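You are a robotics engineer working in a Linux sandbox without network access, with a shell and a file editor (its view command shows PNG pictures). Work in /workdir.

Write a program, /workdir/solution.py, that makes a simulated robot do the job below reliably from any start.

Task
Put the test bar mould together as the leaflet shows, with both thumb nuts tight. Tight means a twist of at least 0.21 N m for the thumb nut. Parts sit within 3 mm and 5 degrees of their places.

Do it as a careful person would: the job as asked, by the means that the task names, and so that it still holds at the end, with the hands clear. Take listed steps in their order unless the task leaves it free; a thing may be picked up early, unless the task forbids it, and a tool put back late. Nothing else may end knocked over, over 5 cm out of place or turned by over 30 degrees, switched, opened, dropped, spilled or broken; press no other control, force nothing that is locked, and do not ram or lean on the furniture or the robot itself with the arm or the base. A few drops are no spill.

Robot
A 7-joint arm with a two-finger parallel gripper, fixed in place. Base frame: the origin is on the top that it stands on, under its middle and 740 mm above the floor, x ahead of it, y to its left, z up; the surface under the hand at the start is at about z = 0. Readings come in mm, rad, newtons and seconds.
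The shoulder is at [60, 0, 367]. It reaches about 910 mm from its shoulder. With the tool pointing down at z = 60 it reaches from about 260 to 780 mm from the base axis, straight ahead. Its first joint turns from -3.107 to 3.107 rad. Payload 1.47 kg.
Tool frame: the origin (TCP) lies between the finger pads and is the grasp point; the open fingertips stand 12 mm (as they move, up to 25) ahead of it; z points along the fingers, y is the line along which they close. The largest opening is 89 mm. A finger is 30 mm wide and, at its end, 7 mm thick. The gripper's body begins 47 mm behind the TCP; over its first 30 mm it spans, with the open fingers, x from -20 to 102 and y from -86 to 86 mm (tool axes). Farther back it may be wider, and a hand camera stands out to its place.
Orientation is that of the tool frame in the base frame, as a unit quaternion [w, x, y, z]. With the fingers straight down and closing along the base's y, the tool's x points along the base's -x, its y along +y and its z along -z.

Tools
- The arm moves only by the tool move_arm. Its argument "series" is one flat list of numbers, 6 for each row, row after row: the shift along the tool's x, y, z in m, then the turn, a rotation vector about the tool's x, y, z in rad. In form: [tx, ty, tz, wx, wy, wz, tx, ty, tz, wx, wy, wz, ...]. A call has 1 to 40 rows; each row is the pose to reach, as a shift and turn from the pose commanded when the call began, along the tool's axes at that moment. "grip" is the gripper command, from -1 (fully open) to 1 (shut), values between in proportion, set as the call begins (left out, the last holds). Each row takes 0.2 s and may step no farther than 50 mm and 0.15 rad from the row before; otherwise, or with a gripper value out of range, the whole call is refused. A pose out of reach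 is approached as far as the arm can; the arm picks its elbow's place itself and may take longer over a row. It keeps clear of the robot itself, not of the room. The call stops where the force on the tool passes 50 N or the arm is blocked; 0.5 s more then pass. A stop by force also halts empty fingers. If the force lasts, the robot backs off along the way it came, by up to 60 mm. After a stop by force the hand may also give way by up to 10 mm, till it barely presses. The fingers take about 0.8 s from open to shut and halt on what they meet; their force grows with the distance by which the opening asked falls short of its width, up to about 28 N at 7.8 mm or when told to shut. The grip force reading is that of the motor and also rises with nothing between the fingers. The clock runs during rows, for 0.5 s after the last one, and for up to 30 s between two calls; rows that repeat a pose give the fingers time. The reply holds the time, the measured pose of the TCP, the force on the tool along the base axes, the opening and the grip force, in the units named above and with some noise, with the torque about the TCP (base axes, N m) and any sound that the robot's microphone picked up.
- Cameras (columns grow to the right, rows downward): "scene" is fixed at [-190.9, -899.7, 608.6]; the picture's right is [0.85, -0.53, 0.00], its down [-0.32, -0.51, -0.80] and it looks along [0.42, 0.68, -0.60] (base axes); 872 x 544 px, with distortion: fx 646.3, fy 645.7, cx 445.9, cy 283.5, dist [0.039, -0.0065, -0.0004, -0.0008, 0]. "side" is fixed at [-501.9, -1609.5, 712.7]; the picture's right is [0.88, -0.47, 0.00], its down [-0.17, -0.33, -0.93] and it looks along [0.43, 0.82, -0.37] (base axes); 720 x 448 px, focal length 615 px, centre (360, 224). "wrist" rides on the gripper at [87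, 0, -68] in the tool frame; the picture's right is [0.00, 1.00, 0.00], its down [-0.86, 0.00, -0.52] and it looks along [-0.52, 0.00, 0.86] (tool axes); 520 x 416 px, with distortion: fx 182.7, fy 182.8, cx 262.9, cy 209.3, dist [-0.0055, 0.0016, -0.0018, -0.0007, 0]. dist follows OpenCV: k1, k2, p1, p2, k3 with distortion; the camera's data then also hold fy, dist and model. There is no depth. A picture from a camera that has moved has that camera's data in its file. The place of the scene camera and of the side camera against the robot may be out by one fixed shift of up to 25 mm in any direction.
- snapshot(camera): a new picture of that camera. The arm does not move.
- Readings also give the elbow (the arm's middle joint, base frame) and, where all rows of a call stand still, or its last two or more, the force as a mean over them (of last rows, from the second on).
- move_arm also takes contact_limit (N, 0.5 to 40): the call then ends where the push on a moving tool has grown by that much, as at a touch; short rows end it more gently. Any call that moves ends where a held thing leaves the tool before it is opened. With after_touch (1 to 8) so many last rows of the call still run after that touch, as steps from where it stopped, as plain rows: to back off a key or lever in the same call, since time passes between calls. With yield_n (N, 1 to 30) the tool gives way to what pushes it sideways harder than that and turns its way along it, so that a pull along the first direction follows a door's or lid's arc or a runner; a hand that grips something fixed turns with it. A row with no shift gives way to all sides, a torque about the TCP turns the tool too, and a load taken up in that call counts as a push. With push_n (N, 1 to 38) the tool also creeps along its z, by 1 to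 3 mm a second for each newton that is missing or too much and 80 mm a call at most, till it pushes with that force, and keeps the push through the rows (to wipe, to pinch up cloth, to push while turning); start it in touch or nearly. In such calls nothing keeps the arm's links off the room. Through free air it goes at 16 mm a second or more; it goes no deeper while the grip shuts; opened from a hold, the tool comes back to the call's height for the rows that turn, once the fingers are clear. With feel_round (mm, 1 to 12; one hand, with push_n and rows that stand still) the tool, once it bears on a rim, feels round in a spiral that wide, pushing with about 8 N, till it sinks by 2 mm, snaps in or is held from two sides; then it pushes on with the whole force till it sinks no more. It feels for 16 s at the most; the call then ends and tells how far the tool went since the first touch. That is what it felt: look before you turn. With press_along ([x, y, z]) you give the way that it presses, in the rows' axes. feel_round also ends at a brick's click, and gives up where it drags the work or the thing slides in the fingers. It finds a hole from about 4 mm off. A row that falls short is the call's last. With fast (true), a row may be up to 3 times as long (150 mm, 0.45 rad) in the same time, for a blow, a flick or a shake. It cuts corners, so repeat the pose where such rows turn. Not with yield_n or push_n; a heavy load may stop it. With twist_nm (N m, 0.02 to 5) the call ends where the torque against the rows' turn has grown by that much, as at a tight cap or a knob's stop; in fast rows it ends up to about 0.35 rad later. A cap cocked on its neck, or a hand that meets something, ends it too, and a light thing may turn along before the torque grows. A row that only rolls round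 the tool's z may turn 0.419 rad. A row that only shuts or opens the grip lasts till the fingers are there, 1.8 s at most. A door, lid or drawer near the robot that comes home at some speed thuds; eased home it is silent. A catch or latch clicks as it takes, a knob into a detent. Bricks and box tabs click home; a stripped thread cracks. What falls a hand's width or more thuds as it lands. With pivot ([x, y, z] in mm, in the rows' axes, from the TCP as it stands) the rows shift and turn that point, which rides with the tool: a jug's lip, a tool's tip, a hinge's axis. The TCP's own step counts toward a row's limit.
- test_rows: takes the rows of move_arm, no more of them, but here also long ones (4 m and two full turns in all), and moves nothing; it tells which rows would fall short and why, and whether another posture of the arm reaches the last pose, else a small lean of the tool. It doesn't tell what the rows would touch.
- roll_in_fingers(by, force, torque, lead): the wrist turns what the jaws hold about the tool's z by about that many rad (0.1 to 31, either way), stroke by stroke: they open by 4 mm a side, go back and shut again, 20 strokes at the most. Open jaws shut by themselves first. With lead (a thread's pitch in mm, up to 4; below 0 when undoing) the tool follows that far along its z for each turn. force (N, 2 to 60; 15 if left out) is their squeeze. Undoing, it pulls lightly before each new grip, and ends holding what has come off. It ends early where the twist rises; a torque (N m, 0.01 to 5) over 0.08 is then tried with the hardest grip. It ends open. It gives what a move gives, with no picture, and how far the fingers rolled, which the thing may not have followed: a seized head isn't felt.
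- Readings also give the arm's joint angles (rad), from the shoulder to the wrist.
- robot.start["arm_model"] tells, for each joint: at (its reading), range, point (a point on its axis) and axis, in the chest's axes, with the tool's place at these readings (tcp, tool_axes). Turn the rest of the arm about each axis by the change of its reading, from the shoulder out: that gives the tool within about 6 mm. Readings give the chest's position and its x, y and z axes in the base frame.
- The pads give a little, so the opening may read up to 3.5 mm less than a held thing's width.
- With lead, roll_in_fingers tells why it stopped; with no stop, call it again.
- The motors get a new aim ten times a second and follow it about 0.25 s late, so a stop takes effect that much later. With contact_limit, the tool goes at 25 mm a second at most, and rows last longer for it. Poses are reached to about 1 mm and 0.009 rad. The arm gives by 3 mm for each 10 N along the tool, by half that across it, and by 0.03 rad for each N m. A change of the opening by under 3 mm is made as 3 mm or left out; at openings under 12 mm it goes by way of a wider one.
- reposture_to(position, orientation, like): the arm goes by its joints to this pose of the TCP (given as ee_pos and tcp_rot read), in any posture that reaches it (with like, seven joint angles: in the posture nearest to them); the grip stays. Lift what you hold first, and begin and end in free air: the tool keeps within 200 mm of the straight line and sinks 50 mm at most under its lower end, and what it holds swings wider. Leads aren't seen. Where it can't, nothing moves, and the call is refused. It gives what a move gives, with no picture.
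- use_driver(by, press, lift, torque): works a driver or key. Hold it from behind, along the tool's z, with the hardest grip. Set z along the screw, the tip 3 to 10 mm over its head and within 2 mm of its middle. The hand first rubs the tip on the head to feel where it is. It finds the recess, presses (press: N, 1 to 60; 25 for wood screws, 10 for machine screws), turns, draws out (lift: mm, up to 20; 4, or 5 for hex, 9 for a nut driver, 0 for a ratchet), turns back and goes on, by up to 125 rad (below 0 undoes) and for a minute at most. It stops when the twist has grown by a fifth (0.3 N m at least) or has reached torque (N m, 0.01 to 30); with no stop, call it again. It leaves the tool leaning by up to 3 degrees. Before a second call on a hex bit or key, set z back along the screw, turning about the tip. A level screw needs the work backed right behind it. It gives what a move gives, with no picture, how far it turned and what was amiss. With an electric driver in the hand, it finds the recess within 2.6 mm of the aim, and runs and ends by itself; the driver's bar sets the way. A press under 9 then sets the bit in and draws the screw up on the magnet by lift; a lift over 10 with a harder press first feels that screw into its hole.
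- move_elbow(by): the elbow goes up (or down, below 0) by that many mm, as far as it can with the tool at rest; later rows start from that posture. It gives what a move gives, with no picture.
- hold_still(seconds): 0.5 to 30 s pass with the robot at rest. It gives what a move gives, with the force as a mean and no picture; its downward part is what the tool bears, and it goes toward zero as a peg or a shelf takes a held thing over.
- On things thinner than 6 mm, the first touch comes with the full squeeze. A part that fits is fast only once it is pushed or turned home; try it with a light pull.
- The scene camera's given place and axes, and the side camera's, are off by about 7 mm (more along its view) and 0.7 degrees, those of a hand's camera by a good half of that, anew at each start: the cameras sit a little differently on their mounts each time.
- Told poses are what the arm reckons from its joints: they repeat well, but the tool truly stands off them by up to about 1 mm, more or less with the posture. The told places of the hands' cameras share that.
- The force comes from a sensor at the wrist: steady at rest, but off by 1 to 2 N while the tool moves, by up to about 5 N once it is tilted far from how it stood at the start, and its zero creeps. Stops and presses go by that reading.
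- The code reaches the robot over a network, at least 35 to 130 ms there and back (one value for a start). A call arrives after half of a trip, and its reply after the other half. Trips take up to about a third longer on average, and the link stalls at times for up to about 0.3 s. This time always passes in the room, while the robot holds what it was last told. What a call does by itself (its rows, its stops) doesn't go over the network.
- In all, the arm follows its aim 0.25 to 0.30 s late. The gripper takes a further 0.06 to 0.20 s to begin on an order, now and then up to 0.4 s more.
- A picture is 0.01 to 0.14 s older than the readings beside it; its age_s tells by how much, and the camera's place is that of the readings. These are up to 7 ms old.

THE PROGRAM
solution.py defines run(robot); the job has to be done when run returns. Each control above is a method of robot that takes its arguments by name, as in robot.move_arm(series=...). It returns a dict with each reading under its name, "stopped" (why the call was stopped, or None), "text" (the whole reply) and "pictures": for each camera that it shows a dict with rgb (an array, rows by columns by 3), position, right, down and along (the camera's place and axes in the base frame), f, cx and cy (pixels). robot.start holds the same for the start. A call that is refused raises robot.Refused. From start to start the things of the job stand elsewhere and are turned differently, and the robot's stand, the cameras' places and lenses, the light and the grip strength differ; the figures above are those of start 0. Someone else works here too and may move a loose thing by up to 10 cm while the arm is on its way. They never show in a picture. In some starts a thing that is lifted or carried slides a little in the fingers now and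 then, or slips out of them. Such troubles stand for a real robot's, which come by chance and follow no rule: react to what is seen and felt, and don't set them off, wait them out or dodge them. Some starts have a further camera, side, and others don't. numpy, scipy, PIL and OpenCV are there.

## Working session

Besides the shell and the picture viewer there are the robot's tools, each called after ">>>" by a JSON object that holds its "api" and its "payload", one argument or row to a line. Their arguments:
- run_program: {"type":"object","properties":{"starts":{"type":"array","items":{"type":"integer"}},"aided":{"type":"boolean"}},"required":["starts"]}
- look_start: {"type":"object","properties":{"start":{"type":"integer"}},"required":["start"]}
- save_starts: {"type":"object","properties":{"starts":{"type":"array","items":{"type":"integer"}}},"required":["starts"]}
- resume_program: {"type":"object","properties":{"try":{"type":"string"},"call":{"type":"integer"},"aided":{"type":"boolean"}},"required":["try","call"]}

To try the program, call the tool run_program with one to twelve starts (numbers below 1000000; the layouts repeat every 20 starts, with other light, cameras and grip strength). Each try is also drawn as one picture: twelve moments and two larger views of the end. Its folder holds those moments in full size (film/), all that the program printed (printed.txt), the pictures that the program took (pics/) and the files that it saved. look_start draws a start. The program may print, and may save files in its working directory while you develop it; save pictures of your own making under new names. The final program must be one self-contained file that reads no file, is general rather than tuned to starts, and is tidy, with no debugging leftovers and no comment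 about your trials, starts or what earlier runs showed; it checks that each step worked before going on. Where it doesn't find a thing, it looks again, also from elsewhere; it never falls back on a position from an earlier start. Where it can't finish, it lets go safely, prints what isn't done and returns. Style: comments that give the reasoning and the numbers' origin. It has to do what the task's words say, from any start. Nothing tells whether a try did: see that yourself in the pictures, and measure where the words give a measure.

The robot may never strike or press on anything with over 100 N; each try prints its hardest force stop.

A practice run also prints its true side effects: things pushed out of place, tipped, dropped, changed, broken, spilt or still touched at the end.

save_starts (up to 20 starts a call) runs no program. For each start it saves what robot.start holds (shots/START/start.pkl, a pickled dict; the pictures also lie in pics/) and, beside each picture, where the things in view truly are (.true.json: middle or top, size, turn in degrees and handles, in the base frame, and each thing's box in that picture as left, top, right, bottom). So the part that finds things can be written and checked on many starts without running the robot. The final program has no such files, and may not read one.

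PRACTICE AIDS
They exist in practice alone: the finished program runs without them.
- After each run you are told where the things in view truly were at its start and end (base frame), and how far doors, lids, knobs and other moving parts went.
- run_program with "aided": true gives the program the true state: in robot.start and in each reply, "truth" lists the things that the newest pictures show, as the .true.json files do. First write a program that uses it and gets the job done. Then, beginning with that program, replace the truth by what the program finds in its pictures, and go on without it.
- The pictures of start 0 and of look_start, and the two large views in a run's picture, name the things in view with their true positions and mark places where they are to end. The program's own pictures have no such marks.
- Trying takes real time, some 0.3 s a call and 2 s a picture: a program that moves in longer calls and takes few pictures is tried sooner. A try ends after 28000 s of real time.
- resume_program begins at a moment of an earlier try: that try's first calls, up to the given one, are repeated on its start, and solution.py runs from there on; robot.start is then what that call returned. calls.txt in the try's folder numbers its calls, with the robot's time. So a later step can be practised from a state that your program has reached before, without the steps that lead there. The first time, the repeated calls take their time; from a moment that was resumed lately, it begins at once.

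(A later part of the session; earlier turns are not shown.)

```bash
cd /workdir && cat src/g_job.py
```

```text
# ------------------------------------------------------------------- the job

# How far a held part may seem off in its own axes: the camera's place is good to
# about 1 mm, and the part can slide and swing between the pads.
IN_HAND = (1, 1.5, 1, 0.002, 0.015, 0.003)
# Larger slides (down) and swings (about the line between the pads) to search from.
SLIDES = list(itertools.product((0, 3, 6, 9), (0, -0.1, 0.1, -0.2, 0.2)))
# The height at which each kind first meets the mould on its way down.
ENTRY = {BAR: STUD_TOP, STRAP: STUD_TOP, NUT: STUD_TOP - 1.5, DIVIDER: PLATE_TOP + BAR_HEIGHT,
         BLOCK: PLATE_TOP + BAR_HEIGHT}
# Chamfers catch an error of about a millimetre. If a part does not go in, it is
# tried again and turned a little; on a second visit, moved that much to each side.
NUDGES = ([pose(), pose(), pose(yaw=0.015), pose(yaw=-0.015)],
          [pose(), pose(1.3), pose(-1.3), pose(0, 1.3), pose(0, -1.3)])
# Forces in N: the least that the sensor tells in a move, a sure touch, and a push
# that beats the friction on a pin.
LIGHT_TOUCH, TOUCH, PUSH = 3.5, 5.0, 13.0
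# Twists in N m. The task asks for 0.21; a third more covers the sensor's error.
TIGHT, TWIST_STOP = 0.28, 0.32
RUN_DOWN = 2 * PI * THREAD_LENGTH / THREAD_PITCH


class Job:
    def __init__(self, robot):
        self.arm = Arm(robot)
        self.robot = robot  #dev
        self.scene = Scene(robot, self.arm)
        self.planner = Planner(self.arm, self.scene)
        # The held part and its plan, and the tool's pose in its frame: as it was
        # grasped, and as last seen.
        self.held = self.plan = self.grasp = self.hold = None
        self.attempts, self.rolled = 0, 0.0
        # What is worth another try; a picture that shows nothing of use can also upset the numerics.
        self.troubles = (Setback, robot.Refused, ValueError, IndexError, cv2.error)

    def note_hold(self, part, hold=None):
        self.held, self.hold = part, hold
        self.arm.load, self.arm.width = (inverse(hold) @ part.shape.solids, part.shape.width) if part else (boxes(), 0)

    def over(self, tool, height=None):
        """A tool pose, raised till all that the hand carries is at a height."""
        short = (height or self.scene.headroom()) - lowest(tool @ self.arm.carried())
        return shifted(tool, z=max(0, short))

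    def travel(self, *line):
        """Go to the carrying height over the first of some tool poses, ready to go through them."""
        try:
            self.arm.travel(self.scene.obstacles(), self.over(backed_off(line[0])), *line)
        except Setback:
            if not self.arm.has_lost_load():
                self.planner.shunned.append(line[0])
            raise

    def rise(self, **options):
        """Up to the carrying height, by way of a side step if the slab is above."""
        low = backed_off(self.arm.aim)
        top = self.over(low)
        for reach, way in itertools.product((0, 25, 50, 90), np.arange(8) * PI / 4):
            x, y = reach * math.cos(way), reach * math.sin(way)
            corners = [low, shifted(low, x, y), shifted(top, x, y)]
            if all(clearance(tool @ self.arm.load, SLAB) > 4 for tool in steps_through(corners, 15, 1)):
                if not self.arm.move(*(corners if reach else [low, top]), step=15, **options):
                    raise Setback("the hand is caught on something")
                return

    def lower(self, target, force):
        """Down to a little under a tool pose, till the push has grown by a force;
        gives how far short of the pose that was."""
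        self.arm.move(shifted(target, z=-1.5), step=2, contact_limit=force)
        return self.arm.tool[2, 3] - target[2, 3]

    # ---- taking and putting down

    def approach(self, part, hold):
        """Go over a loose part, look at it, and come down to a tool pose in its frame."""
        planned = part.at @ hold
        self.travel(planned)
        view = self.scene.look()
        self.scene.confirm(view, part)
        if distance(planned, part.at @ hold) > 5:
            raise Setback("the %s lies differently than planned for" % part.shape.name)
        target = view.to_arm @ part.at @ hold
        entry = backed_off(target)
        self.arm.move(self.over(entry), self.over(entry, max(50, highest(part.solids) + 10)), step=15)
        # A fingertip may come to rest on what the part lies on.
        if not self.arm.move(entry, target, step=5, contact_limit=6) and self.arm.tool[2, 3] > target[2, 3] + 2.5:
            print(self.arm.stopped)  #dev
            self.planner.shunned.append(planned)
            self.scene.lose(part)
            raise Setback("the fingers did not get to the %s" % part.shape.name)

    def take(self, plan):
        """Pick a part up. It is looked at from above and again between the open
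        fingers, since someone may move it while the hand is on its way."""
        arm, scene, (part, start, hold, _) = self.arm, self.scene, plan
        shape, part.at = part.shape, start
        self.approach(part, hold)
        view, start = scene.look(), part.at
        scene.confirm(view, part, AS_SEEN)
        held_at = inverse(part.at) @ view.tool
        part.at = shifted(start, *(part.at - start)[:2, 3])
        if np.abs(held_at[:2, 3] - hold[:2, 3]).max() > 3.5:
            raise Setback("the %s has shifted" % shape.name)
        arm.grip(0)
        print('grip %.1f' % arm.opening, arm.force, six(inverse(hold) @ held_at))  #dev
        if abs(arm.opening - shape.width) > PAD_GIVE:
            arm.grip(shape.opening)
            scene.lose(part)
            raise Setback("the fingers missed the %s" % shape.name)
        # Closing centres the part and squares it to the pads.
        self.plan, self.attempts = plan, 0
        self.grasp = shifted(hold, *(held_at - hold)[:3, 3] * [1, 0, 1])
        self.note_hold(part, self.grasp)
        scene.loose.remove(part)
        self.rise()

    def look_in_hand(self):
        """A picture that tells the held part's place between the fingers."""
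        part, view = self.held, self.scene.look(past_load=False)
        starts = [shifted(view.tool @ tilted(swing) @ inverse(self.grasp), z=-slide)
                  for slide, swing in SLIDES]
        refit(part, [view], IN_HAND, boxes(), starts, 0.88)
        print('hand', six(self.grasp @ inverse(view.tool) @ part.at), '%.2f %d' % match(part, [view], boxes()), end=' ')  #dev
        self.note_hold(part, inverse(part.at) @ view.tool)
        if distance(self.grasp, self.hold) > 2.5:
            self.grasp = self.hold
        view.mask(part.solids)
        return view

    def release(self, at):
        """Let go of the held part, which is now at a pose, and give it."""
        part = self.held
        self.arm.grip(part.shape.opening)
        self.note_hold(None)
        part.at = at
        self.scene.loose.append(part)
        if isinstance(part.shape, Tipped) and at[2, 2] < 0.5:
            # It has been turned over, and a new look has to tell how it stands now.
            part.shape, part.at = part.shape.onto, at @ part.shape.turn
            self.scene.lose(part)
        self.rise()
        return part

    def set_down(self, places):
        """Put the held part at the easiest of some places in the plate's frame."""
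        scene, part = self.scene, self.held
        # The hold is known to some mm only, so the fingertips may seem to reach under the part.
        raised = shifted(scene.plate.at, z=4)
        for _, place in self.planner.best_places(part.shape, places, raised, self.hold, scene.around()):
            at = scene.plate.at @ place
            self.travel(at @ self.hold)
            self.arm.move(shifted(at @ self.hold, z=25), step=15)
            # It may have slid down in the fingers by some mm.
            if self.lower(shifted(at @ self.hold, z=-2), LIGHT_TOUCH) < 14:
                # A tall part topples if it is pressed down, or if the fingers snap off it.
                self.arm.move(shifted(self.arm.aim, z=1.5))
                self.arm.grip(self.arm.opening + 1.2)
                self.release(at)
                return
            self.rise()
        raise Setback("no place was found to put the %s down" % part.shape.name)

    def stand_in_slot(self, goal):
        """Stand a divider on end in a slot. On its 6 mm foot alone, it is apt to fall as the fingers open."""
        arm, scene = self.arm, self.scene
        self.travel(scene.plate.at @ goal @ self.hold)
        view = scene.look()
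        at = view.to_arm @ scene.mould_in([view]) @ goal
        # The camera can't tell how it has slid or swung in this hold, so it is tried to either side.
        for aside in (0, 1.5, -1.5, 3, -3, 4.5, -4.5):
            target = at @ pose(z=aside) @ self.hold
            arm.move(shifted(target, z=BAR_HEIGHT + 8), step=10)
            short = self.lower(target, LIGHT_TOUCH)
            print('slot', aside, '%.1f' % short, arm.force)  #dev
            if short < BAR_HEIGHT / 2:
                self.release(scene.plate.at @ goal)
                return
            arm.move(shifted(arm.aim, z=8))
        raise Setback("the divider did not go into a slot")

    def put_aside(self):
        part = self.held
        turnings = (False, True) if isinstance(part.shape, Tipped) else (False,)
        self.set_down([place for turning in turnings for place in self.planner.spare_places(part, turning)])

    def drag(self, part):
        """Draw a flat part to a better place, with a fingertip on its top."""
        arm = self.arm
        arm.grip(0)
        hold, shift = self.planner.drag(part)
        print('drag', show(part.at), six(hold), shift.round())  #dev
        self.approach(part, shifted(hold, z=4))
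        self.lower(shifted(arm.aim, z=-7), TOUCH)
        # The arm gives about 2 mm under the 9 N or so that hold the part.
        pressing = shifted(arm.aim, z=-2.5)
        arm.move(pressing, shifted(pressing, *shift), step=8)
        print('drawn', show(arm.tool), arm.force, arm.stopped)  #dev
        self.rise()
        part.at = shifted(part.at, *shift)
        self.scene.lose(part)

    def fetch(self, shape, goals):
        """Take a part so that it can go to one of the goals. One that has fallen over
        is first turned upright, and one that lies badly moved to a better place."""
        scene, planner = self.scene, self.planner
        for _ in range(8):
            scene.search(shape)
            # One that has fallen comes first: it may be in the way of the others.
            fallen = [part for part in scene.lying(shape) if part.shape is not shape or part.at[2, 3] > PLATE_TOP - 3]
            parts = fallen[:1] or scene.lying(shape)
            if not parts:
                raise Setback("no %s was found" % shape.name)
            self.arm.grip(parts[0].shape.opening)
            plan = parts[0].shape is FLAT_DIVIDER and planner.choose(parts, planner.slots(parts[0]), True)
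            if plan:
                self.take(plan)
                self.stand_in_slot(plan.goal)
                continue
            upright = parts[0].shape is shape
            plan = planner.choose(parts, goals if upright else planner.spare_places(parts[0], True), not upright)
            if plan and upright:
                self.take(plan)
                return
            plan = plan or planner.choose(parts, planner.spare_places(parts[0]))
            if plan:
                self.take(plan)
                self.set_down([(0, plan.goal)])
            else:
                self.drag(min(parts, key=lambda part: np.linalg.norm(part.at[:3, 3] - SHOULDER)))
        raise Setback("no way was found to take the %s" % shape.name)

    # ---- putting in

    def measure(self, views):
        """Add a picture to those of this visit to the mould, and give the mould's
        pose as the arm would reach it."""
        views.append(self.look_in_hand())
        return views[-1].to_arm @ self.scene.mould_in([views[0], views[-1]][:len(views)])

    def insert(self, goal):
        """Lower the held part to a pose in the plate's frame, at or over its seat. The
        first look is from over the plate's middle, where edges show on both sides,
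        and a little farther from the robot, where the arm has more room."""
        arm, shape, views = self.arm, self.held.shape, []
        aside = self.scene.plate.at @ shifted(goal, x=-goal[0, 3]) @ self.hold
        outward = aside[:2, 3] - SHOULDER[:2]
        arm.travel(self.scene.obstacles(), self.over(shifted(aside, *(25 * outward / np.linalg.norm(outward)))))
        plate, depth = self.measure(views), ENTRY[shape] - goal[2, 3]
        self.travel(plate @ goal @ self.hold)
        for index, nudge in enumerate(NUDGES[self.attempts > 1]):
            if not arm.move(plate @ pose(z=depth + 5) @ goal @ self.hold, step=5, contact_limit=TOUCH + 2):
                raise Setback("something lies over the %s's place" % shape.name)
            plate = self.measure(views)
            lower = self.hook_in if shape is DIVIDER else self.slip_on
            short = lower(plate @ goal @ nudge, depth)
            print('in short %.1f' % short, arm.force, six(inverse(plate @ goal) @ arm.tool @ inverse(self.hold)), bool(arm.stopped))  #dev
            # After a stop, the hand eases off by up to 2.5 mm. A part that keeps ending
            # a little higher may hang lower than it seems; the look afterwards will tell.
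            if short < min(4 + 3 * index, depth / 2.4):
                return
            arm.move(shifted(arm.aim, z=depth + 5 - short), step=10)
        raise Setback("the %s did not go in" % shape.name)

    def slip_on(self, at, depth):
        """Lower a part with holes onto its pins; gives how far short of `at` it ends."""
        arm, target = self.arm, at @ self.hold
        arm.move(shifted(target, z=depth + 4))
        short = self.lower(target, TOUCH)
        print('down %.1f' % short, end=' ')  #dev
        # Feeling round is for a part on the rim: one on a pin would drag the plate.
        if short > depth - 2.5:
            arm.feel(3, PUSH - 3)
            target[:2, 3], short = arm.tool[:2, 3], arm.tool[2, 3] - target[2, 3]
            print('feel %.1f' % short, arm.stopped and arm.stopped[16:50], end=' ')  #dev
        return self.lower(target, PUSH) if 3.5 < short < depth - 2.5 else short

    def hook_in(self, at, depth):
        """Lower a divider into its slots. It has little play lengthwise and would swing
        in the fingers if one end caught. So one end goes in first, well clear of its
        slot's back, and slides up to that; then the other end comes down."""
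        arm, hand, others = self.arm, hand_boxes(DIVIDER.width), self.scene.solids()

        def dipped(end, along, up, share=1.0):
            # Tilted by 0.11 rad, the ends are 14 mm apart in height; the low one goes 7 mm in.
            corner = pose(end * DIVIDER.length / 2, 0, 7)
            tilt = corner @ tilted(0.11 * end * share) @ inverse(corner)
            return at @ pose(end * along, 0, depth - 7 + up) @ tilt @ self.hold

        ends = sorted((1, -1), key=lambda end: self.planner.effort(dipped(end, 0, 0), hand, others))
        end = next((end for end in ends if arm.can_move(dipped(end, -3, 11), dipped(end, -3, 0),
                                                        dipped(end, 2, 0), at @ self.hold)), None)
        if end is None:
            arm.shunned.append(arm.joints)
            raise Setback("the arm has no room to tilt the divider")
        arm.move(dipped(end, -3, 11), step=10)
        if not arm.move(dipped(end, -3, 0), step=1.5, contact_limit=3.5):
            caught = (arm.tool - dipped(end, -3, 0))[2, 3]
            if caught > 3:
                print('low end caught', end=' ')  #dev
                return depth - 7 + caught
        # The sensor's noise can end a move early; the back is about 1 mm beyond the middle position.
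        for _ in range(2):
            arm.move(dipped(end, 4.5, 0), step=0.5, contact_limit=3)
            # It stays 0.3 mm into the touch, so that the arm's slack can't take it away.
            along = end * at[:3, 0] @ (arm.tool - dipped(end, 0, 0))[:3, 3] + 0.3
            if along > -1:
                break
        print('end', end, 'along %.1f' % along, bool(arm.stopped), end=' ')  #dev
        arm.move(*[dipped(end, along, 0, share) for share in np.linspace(5 / 6, 0, 6)], contact_limit=4)
        print('level', bool(arm.stopped), end=' ')  #dev
        # With both ends in, it goes back to the middle of its play.
        return self.lower(at @ pose(end * (along - 1.3)) @ self.hold, TOUCH + 2)

    def fill(self, shape, seat):
        """Bring a part to its seat. A nut is let go where its thread begins, and a
        divider may be let go part way in if the slab leaves the hand no room."""
        scene = self.scene
        lifts = {NUT: [THREAD_LENGTH], DIVIDER: [0, 4, 8, 12, 15]}.get(shape, [0])
        goals = shape.alike([(z / 3, pose(z=z) @ seat) for z in lifts])
        if self.held and self.attempts != 1:
            # It was on its way to a spare place, or has twice failed to go in with this hold.
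            self.planner.shunned.append(scene.plate.at @ self.plan.goal @ self.plan.hold)
            self.attempts = 0
            self.put_aside()
        if not self.held:
            self.fetch(shape, goals)
        self.attempts += 1
        self.insert(self.plan.goal)
        rest = goals[0][1]
        part = self.release(scene.plate.at @ rest)
        if not scene.seated(part, rest, [scene.look()]):
            scene.lose(part)
            raise Setback("the %s does not sit in its place" % shape.name)
        scene.loose.remove(part)
        scene.place(shape, seat)

    def roll_nut(self, start, end, quick):
        """One stroke between two tool poses; gives the twist on the nut at its end."""
        arm = self.arm
        # Rows may roll fast only if they do nothing else, and a stop leaves the tool a little off the axis.
        on_axis = start @ pose(yaw=heading(inverse(start) @ arm.aim))
        if not np.allclose(on_axis, arm.aim):
            arm.move(on_axis)
        arm.move(start, turn=0.41)
        zero = arm.torque[2]
        arm.grip(0)
        print('grip %.1f' % arm.opening, arm.force, '%.2f' % (arm.torque[2] - zero), end=' ')  #dev
        if abs(arm.opening - NUT.width) > PAD_GIVE:
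            raise Setback("the fingers missed the nut")
        arm.move(end, turn=0.41 if quick else 0.08, twist_nm=TWIST_STOP / 2 if quick else TWIST_STOP)
        self.rolled += max(0.5, angle_between(start, arm.tool))
        print('roll %.1f' % self.rolled, show(arm.tool), arm.force, '%.2f' % (arm.torque[2] - zero), arm.stopped, end=' ')  #dev
        if arm.stopped:
            # A stop lets the arm's spring relax; this winds it up again.
            arm.move(arm.aim @ pose(yaw=0.03))
        print('%.2f' % (arm.torque[2] - zero))  #dev
        return arm.torque[2] - zero

    def tighten(self, seat):
        """Screw a nut down, stroke by stroke, till the wrist measures the twist.
        The strokes are plain rows, which keep the tool on the stud's axis."""
        arm, scene = self.arm, self.scene
        arm.grip(NUT.opening)
        line = self.planner.stroke(seat)
        self.travel(*line)
        view = scene.look()
        stud = view.to_arm @ scene.mould_in([view]) @ seat
        start, end = (shifted(tool, *(stud - scene.plate.at @ seat)[:3, 3]) for tool in line)
        arm.move(self.over(start))
        if not arm.move(start, step=4, contact_limit=TOUCH):
            raise Setback("the fingers did not get round the nut")
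        twisted = 0.0
        while twisted < TIGHT:
            if self.rolled > 2.2 * RUN_DOWN:
                raise Setback("the nut turns on and on")
            try:
                # A stop takes 0.3 s, so the pace is slow wherever the nut may be nearly down.
                twisted = self.roll_nut(start, end, self.rolled < RUN_DOWN - 6 and twisted < 0.1)
            finally:
                arm.grip(NUT.opening)
        self.rise()
        if not scene.seated(Part(NUT, scene.plate.at @ seat), seat, [scene.look()]):
            raise Setback("the nut is not down on its strap")

    # ---- the whole

    def get_clear(self):
        """Get the hand back into free air, and take note of a part that has fallen."""
        arm, part = self.arm, self.held
        if arm.has_lost_load():
            part.at = arm.tool @ inverse(self.hold)
            print('! dropped', part.shape.name, part.at[:3, 3].round())  #dev
            self.scene.lost.append(part)
            self.note_hold(None)
            # The empty fingers may have shut on a stud.
            arm.grip(part.shape.opening)
        if lowest(arm.aim @ arm.carried()) < self.scene.headroom() - 5:
            try:
                self.rise(contact_limit=2 * PUSH)
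            except Setback:
                if not (self.held and arm.stopped) or arm.has_lost_load():
                    raise
                # A part that has jammed is let go, lest the plate be dragged along.
                self.release(arm.tool @ inverse(self.hold))

    def recover(self):
        self.get_clear()
        if self.scene.mould_in_doubt:
            self.scene.find_mould_again()

    def persist(self, step, *arguments):
        """Do a step, and again after each setback."""
        self.arm.shunned, self.planner.shunned, self.rolled = [], [], 0.0
        for attempt in range(12):
            try:
                if attempt:
                    self.recover()
                return step(*arguments)
            except self.troubles as trouble:
                print("Trying again:", trouble)
                if not isinstance(trouble, self.troubles[:2]): import traceback; print('! unsound', traceback.format_exc()[-600:])  #dev
                dump(self, 'setback')  #dev
        raise Setback("it went wrong twelve times")

    def complete(self, shape, places):
        """Do one step of the leaflet, till a look from all sides finds it done."""
        for _ in range(4):
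            for seat in self.scene.vacant(shape, places):
                dump(self, shape.name)  #dev
                self.persist(self.fill, shape, seat)
                if shape is NUT:
                    dump(self, 'tighten')  #dev
                    self.persist(self.tighten, seat)
            # A nut has been looked at once tight, and must not be pulled at.
            if shape is not NUT:
                dump(self, 'inspect')  #dev
                self.persist(self.scene.inspect, shape)
            if not self.scene.vacant(shape, places):
                return
        raise Setback("one would not stay in its place")

    def put_down_here(self):
        """The last resort: straight down to a touch, and open."""
        self.lower(at_height(self.arm.aim, self.arm.carried(), 0), TOUCH)
        self.release(self.arm.tool @ inverse(self.hold))

    def let_go(self):
        """Leave things safe: a held part on the table, the hand open and clear."""
        for step in (self.put_aside, self.put_aside, self.put_down_here, None):
            with contextlib.suppress(*self.troubles):
                self.get_clear()
                if self.held and step:
                    step()
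        with contextlib.suppress(*self.troubles):
            high = shifted(self.arm.aim, z=60)
            if self.arm.can_move(high):
                self.arm.move(high)


def run(robot):
    job, steps = Job(robot), seats()
    try:
        job.persist(job.scene.survey)
        while steps:
            if any(kind is steps[min(1, len(steps) - 1)][0] for kind, _ in job.scene.placed) and len(steps) > 1 or not job.scene.vacant(*steps[0]) and TAG not in ('inspect', 'tighten'): steps.pop(0); continue  #dev
            if TAG == 'tighten': job.persist(job.tighten, job.scene.placed[-1][1])  #dev
            job.complete(*steps[0])
            steps.pop(0)
        print("Done: the mould is together and both thumb nuts are tight.")
    except job.troubles as trouble:
        if not isinstance(trouble, job.troubles[:2]): import traceback; print('! unsound', traceback.format_exc()[-600:])  #dev
        print("Not done: the %s (%s)." % (", ".join(shape.name + "s" for shape, _ in steps), trouble))
    job.let_go()
```

```bash
cd /workdir && cat src/c_parts.py
```

```text
# ----------------------------------------------------------------- the parts
# Sizes were measured in the hand camera's pictures. A part's frame has its
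# origin in the middle of its underside and x along its length.

PLATE_TOP = 18.0
BAR_HEIGHT = 22.0
STUD_X = 77.0
DOWEL_Y = 62.0
SLOT_PITCH = 26.0
SHORT_PINS = ((40.0, -39.0), (15.0, -13.0), (-10.0, 13.0))
STUD_TOP, DOWEL_TOP, SHORT_PIN_TOP = 65.0, 53.0, 32.0
STRAP_TOP = 50.0
# A nut slips over its stud till it is this far above the strap; there its M6 thread begins.
THREAD_LENGTH, THREAD_PITCH = 6.0, 1.0
HOLDER_FLOOR, HOLDER_PITCH = 11.5, 32.0


def line(start, end, depth=0.0, spacing=4.0):
    """Edge samples, as rows of place, direction and the depth of the side face below."""
    start, way = np.array(start, float), np.subtract(end, start, dtype=float)
    length = np.linalg.norm(way)
    count = max(2, round(length / spacing))
    margin = min(2.0, length * 0.36) / length
    shares = np.linspace(margin, 1 - margin, count)[:, None]
    return np.c_[start + shares * way, np.tile(way / length, (count, 1)), np.full(count, depth)]


def ring(x, y, z, radius, count=14, depth=0.0):
    a = np.arange(count) * 2 * PI / count
    return np.c_[x + radius * np.cos(a), y + radius * np.sin(a), np.full(count, z),
                 -np.sin(a), np.cos(a), np.zeros(count), np.full(count, depth)]


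def outline(corners, z, depth, spacing=4.0):
    """The edges of a top face, counter-clockwise, so that outside is to their right."""
    return np.vstack([line((*a, z), (*b, z), depth, spacing)
                      for a, b in zip(corners, corners[1:] + corners[:1])])


def oblong(x, y):
    return [(-x, -y), (x, -y), (x, y), (-x, y)]


def uprights(x, y, low, high, spacing=4.0):
    return np.vstack([line((*c, low), (*c, high), 0, spacing) for c in oblong(x, y)])


def three_holes(z, radius):
    return np.vstack([ring(x, 0, z, radius) for x in (-DOWEL_Y, 0, DOWEL_Y)])


def moved(edges, frame):
    return np.c_[carry(frame, edges[:, :3]), edges[:, 3:6] @ frame[:3, :3].T, edges[:, 6]]


class Shape:
    """A kind of thing. edges: what to see (the first group is searched for).
    solids: boxes to avoid. period: the turn after which it is the same again.
    colour: ranges for tint(). width, opening: the fingers on it and round it.
    depths, offsets: where they may take it, below its top and off its middle."""

    def __init__(self, name, edges, solids, period, colour=None, width=0.0, opening=0.0, depths=(), offsets=()):
        self.name, self.edges, self.solids, self.period = name, np.vstack(edges), solids, period
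        self.sketch = edges[0][::1 + len(edges[0]) // 80]
        self.radius = np.hypot(*self.sketch[:, :2].T).max()
        self.colour, self.width, self.opening, self.depths = colour, width, opening, depths
        self.offsets = [0] + [sign * offset for offset in offsets for sign in (1, -1)]
        self.length, self.height = 2 * solids[0, 0, 0], highest(solids[:1])
        self.kind, self.size = self, (max(self.length, width), width, self.height)
        self.on_end = bool(self.height > 3 * self.length)

    def alike(self, places):
        """Some (cost, pose) places, each also with the turns that leave the shape the same."""
        return [(cost, at @ pose(yaw=k * self.period))
                for cost, at in places for k in range(round(2 * PI / self.period))]


class Tipped(Shape):
    """A part that has fallen over. Held across its y, a quarter turn that takes its
    +x end down leaves it in the stance `onto`, whose frame in its own is `turn`.
    With `crosswise`, the fingers have to change sides there."""

    def __init__(self, name, onto, period, depths, offsets=(), crosswise=False, marks=(), edges=None, solids=None):
        length, (width, height) = onto.size[2], onto.size[:2][::1 if crosswise else -1]
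        x, y = length / 2, width / 2
        if edges is None:
            # The long parts' edges are slightly rounded, and so show 0.2 mm farther in.
            shown, spacing = ((x, y), 3) if onto.kind is BLOCK else ((x - 0.2, y - 0.2), 4)
            edges = [outline(oblong(*shown), height, height, spacing), *marks]
            if height > 15:
                edges += [outline(oblong(*shown), 0, 0), uprights(*shown, 0, height)]
            solids = boxes((-x, x, -y, y, 0, height))
        # The fingers open wider round a tall part, which may lean.
        super().__init__(name, edges, solids, period, onto.colour, width, max(width + 11, height / 5), depths, offsets)
        self.kind, self.onto, self.size = onto.kind, onto, (length, width, height)
        self.turn = pose(x, 0, height / 2) @ tilted(-PI / 2) @ pose(yaw=crosswise * PI / 2)


def assembled(parts):
    """The plate as one shape with the (shape, seat) parts that are in place. Only
    bars and straps sit snugly enough for their edges to tell where it is."""
    mould = copy.copy(PLATE)
    for shape, seat in parts:
        mould.solids = joined(mould.solids, seat @ shape.solids)
        if shape in (BAR, STRAP):
            mould.edges = np.vstack([mould.edges, moved(shape.edges, seat)])
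    return mould


def slotted_outline():
    corners = [(-74.8, -17), (74.8, -17), (74.8, 16.3)]
    for x in np.arange(2, -3, -1) * SLOT_PITCH:
        corners += [(x + 4.2, 16.3), (x + 4.2, 11), (x - 4.2, 11), (x - 4.2, 16.3)]
    return corners + [(-74.8, 16.3)]


def pin_boxes(places, top):
    return boxes(*[(x - 3, x + 3, y - 3, y + 3, PLATE_TOP, top) for x, y in places])


STUDS = [(x, 0) for x in (-STUD_X, STUD_X)]
DOWELS = list(itertools.product((-STUD_X, STUD_X), (-DOWEL_Y, DOWEL_Y)))
# Against the beige table, steel is a little blue; so are the dividers, and lighter too.
GREY, CREAM = ((-0.14, 0.03), (0.04, 0.25)), ((-0.14, 0.05), (0.0, 0.2), (0.0, 2))
BLUE, RED, BRASS = ((-2, -0.2), (0.3, 2)), ((0.45, 3), (-0.4, 0.3)), ((-0.08, 0.3), (-1.2, -0.2))
# Colours that tell a part by themselves: the hue (the angle from redder towards bluer), its
# spread and the least strength. The nearest other colour, the wooden holder's, has a hue of -0.9.
VIVID = {BLUE: (2.3, 0.5, 0.4), RED: (0.0, 0.45, 0.35), BRASS: (-1.5, 0.35, 0.27)}
PLATE = Shape("base plate", [outline(oblong(105, 80), PLATE_TOP, PLATE_TOP)],
              joined(boxes((-105, 105, -80, 80, 0, PLATE_TOP)), pin_boxes(STUDS, STUD_TOP),
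                     pin_boxes(DOWELS, DOWEL_TOP), pin_boxes(SHORT_PINS, SHORT_PIN_TOP)), PI, GREY)
BAR = Shape("end bar", [outline(slotted_outline(), BAR_HEIGHT, BAR_HEIGHT), three_holes(BAR_HEIGHT, 3.5)],
            boxes((-74.8, 74.8, -17, 16.3, 0, BAR_HEIGHT)), 2 * PI, GREY, 34, 46, (18, 12), (8, 16, 26, 40))
STRAP = Shape("clamp strap", [outline(oblong(74.8, 17), 10, 10), three_holes(10, 3.7)],
              boxes((-74.8, 74.8, -17, 17, 0, 10)), PI, BLUE, 34, 46, (8.3,), (8, 16, 26, 40, 55))
DIVIDER = Shape("divider", [outline(oblong(65, 2.9), 22, 22), uprights(65, 2.9, 5, 22, 6),
                            line((-65, -2, 0), (-65, 2, 0)), line((65, -2, 0), (65, 2, 0))],
                boxes((-65, 65, -2.9, 2.9, 0, 22)), PI, CREAM, 6, 15, (12, 7), (7, 21, 32, 45, 56))
BLOCK = Shape("stop block", [outline(oblong(9, 9), 38, 38, 3), outline(oblong(9, 9), 0, 0, 3), uprights(9, 9, 0, 38)],
              boxes((-9, 9, -9, 9, 0, 38)), PI / 2, RED, 18, 30, (13.5, 9, 28), (4, 7))
NUT = Shape("thumb nut", [ring(0, 0, 18, 13.35, 28, 12), ring(0, 0, 18, 2.9)],
            boxes((-12, 12, -12, 12, 0, 18)), PI / 6, BRASS, 27, 40, (12, 16))
HOLDER = Shape("divider holder", [outline(oblong(50, 85), 19, 19)],
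               boxes((-50, 50, -85, 85, 0, HOLDER_FLOOR), (-50, -40, -85, 85, 0, 19), (40, 50, -85, 85, 0, 19)), PI)
# Any straight edge in the room resembles one divider, but not the row in the holder.
IN_HOLDER = [pose(0, k * HOLDER_PITCH, HOLDER_FLOOR) for k in (0, -1, 1, -2, 2)]
ROW = Shape("row of dividers", [np.vstack([moved(edges, at) for at in IN_HOLDER])
                                for edges in np.split(DIVIDER.edges, [len(DIVIDER.sketch)])],
            joined(*[at @ DIVIDER.solids for at in IN_HOLDER]), PI, CREAM)
# The leaflet is a 420 x 302 mm card that leans back at 60 degrees on a 193 mm foot; its
# origin is on the table under the middle of its lower edge, y away from the reader.
LEAFLET_FACE = tilted(0, PI / 3)
LEAFLET_CORNERS = carry(LEAFLET_FACE, [(-210, 4, 0), (210, 4, 0), (210, 306, 0), (-210, 306, 0)])
LEAFLET = Shape("leaflet", [np.vstack([line(a, b, 0, 20 if a[2] == b[2] else 35) for a, b in
                                       zip(LEAFLET_CORNERS, np.roll(LEAFLET_CORNERS, 1, 0))])],
                joined(LEAFLET_FACE @ boxes((-212, 212, 0, 306, -3, 0)), boxes((-180, 180, 95, 195, 0, 150))),
                2 * PI)


def on_its_side(shape):
    """The hand can't roll a long part about its length, so that takes two turns,
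    by way of standing it on end."""
    on_end = Tipped(shape.name + " on end", shape, PI, [shape.length / 2 + more for more in (15, -5, -25)])
    return Tipped(shape.name + " on its side", on_end, PI, [min(shape.width, 20) - less for less in (1, 2, 3)],
                  (10, 20, 32, 45), crosswise=True)


def across(x, z, edges):
    """Level edges, stood up across a lying part's axis."""
    return moved(edges, pose(x, 0, z) @ tilted(PI / 2))


# A block's lower end shows by its hole, and by a seam 16 mm from it.
LYING_BLOCK = Tipped("lying stop block", BLOCK, 2 * PI, (16.5, 12, 8), (4, 8),
                     marks=[across(19, 9, ring(0, 0, 0, 3.3)), across(3, 9, outline(oblong(9, 9), 0, 0, 2))])
UPTURNED_BLOCK = Tipped("upturned stop block", LYING_BLOCK, PI / 2, (34, 26, 14), marks=[ring(0, 0, 38, 3.3)])
# A nut is a head, 27 by 12 mm, on a collar, 14 by 6 mm.
LYING_NUT = Tipped("thumb nut on its rim", NUT, 2 * PI, (23, 20), (3,),
                   edges=[np.vstack([across(x, 13.5, ring(0, 0, 0, r, round(2 * r))) for x, r in rings])
                          for rings in ([(-9, 13.5), (3, 13.5), (9, 7)], [(-9, 3.2), (9, 3.2)])],
                   solids=boxes((-9, 3, -11, 11, 2.5, 24.5), (-9, 3, -3, 3, 0, 27), (3, 9, -6, 6, 7.5, 19.5)))
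UPTURNED_NUT = Tipped("upturned thumb nut", LYING_NUT, PI / 6, (11, 9),
                      edges=[ring(0, 0, 12, 13.5, 28, 12), ring(0, 0, 18, 7, 14, 6), ring(0, 0, 18, 3.2)],
                      solids=boxes((-12, 12, -12, 12, 0, 12), (-6, 6, -6, 6, 12, 18)))
# The ways in which each kind can come to lie after a fall.
STANCES = {**{shape: [shape, on_its_side(shape)] for shape in (BAR, DIVIDER, STRAP)},
           BLOCK: [BLOCK, LYING_BLOCK, UPTURNED_BLOCK], NUT: [NUT, LYING_NUT, UPTURNED_NUT]}
FLAT_DIVIDER = STANCES[DIVIDER][1]
# The pitch at which a stance can also rest: a nut leaning on its rim and collar.
LEANING = {LYING_NUT: [math.atan2(6, 6.5)]}
# Where else a thing may be when its outline fits roughly: the other way round, or
# the dividers with one edge taken for the other.
MISTAKES = {BAR: [pose(yaw=PI)], LYING_BLOCK: [pose(yaw=PI)], ROW: [pose(0, y) for y in (-6, -3, 3, 6)]}


class Part:
    """A thing at a pose. It is `proven` once a search has found it where it was before."""

    def __init__(self, shape, at):
        self.shape, self.at, self.proven = shape, at, False

    @property
    def solids(self):
        return self.at @ self.shape.solids


def solids_of(parts):
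    return joined(*[part.solids for part in parts])


def seats():
    """The leaflet's steps: each shape with its seats in the plate's frame. The
    bars' slots (their +y side) face the middle."""
    ends = [(STUD_X, PI / 2), (-STUD_X, -PI / 2)]
    on_bars = PLATE_TOP + BAR_HEIGHT
    return [(BAR, [pose(x, 0, PLATE_TOP, yaw) for x, yaw in ends]),
            (DIVIDER, [pose(0, k * SLOT_PITCH, PLATE_TOP) for k in range(-2, 3)]),
            (BLOCK, [pose(x, y, PLATE_TOP) for x, y in SHORT_PINS]),
            (STRAP, [pose(x, 0, on_bars, yaw) for x, yaw in ends]),
            (NUT, [pose(x, 0, STRAP_TOP) for x, _ in ends])]
```

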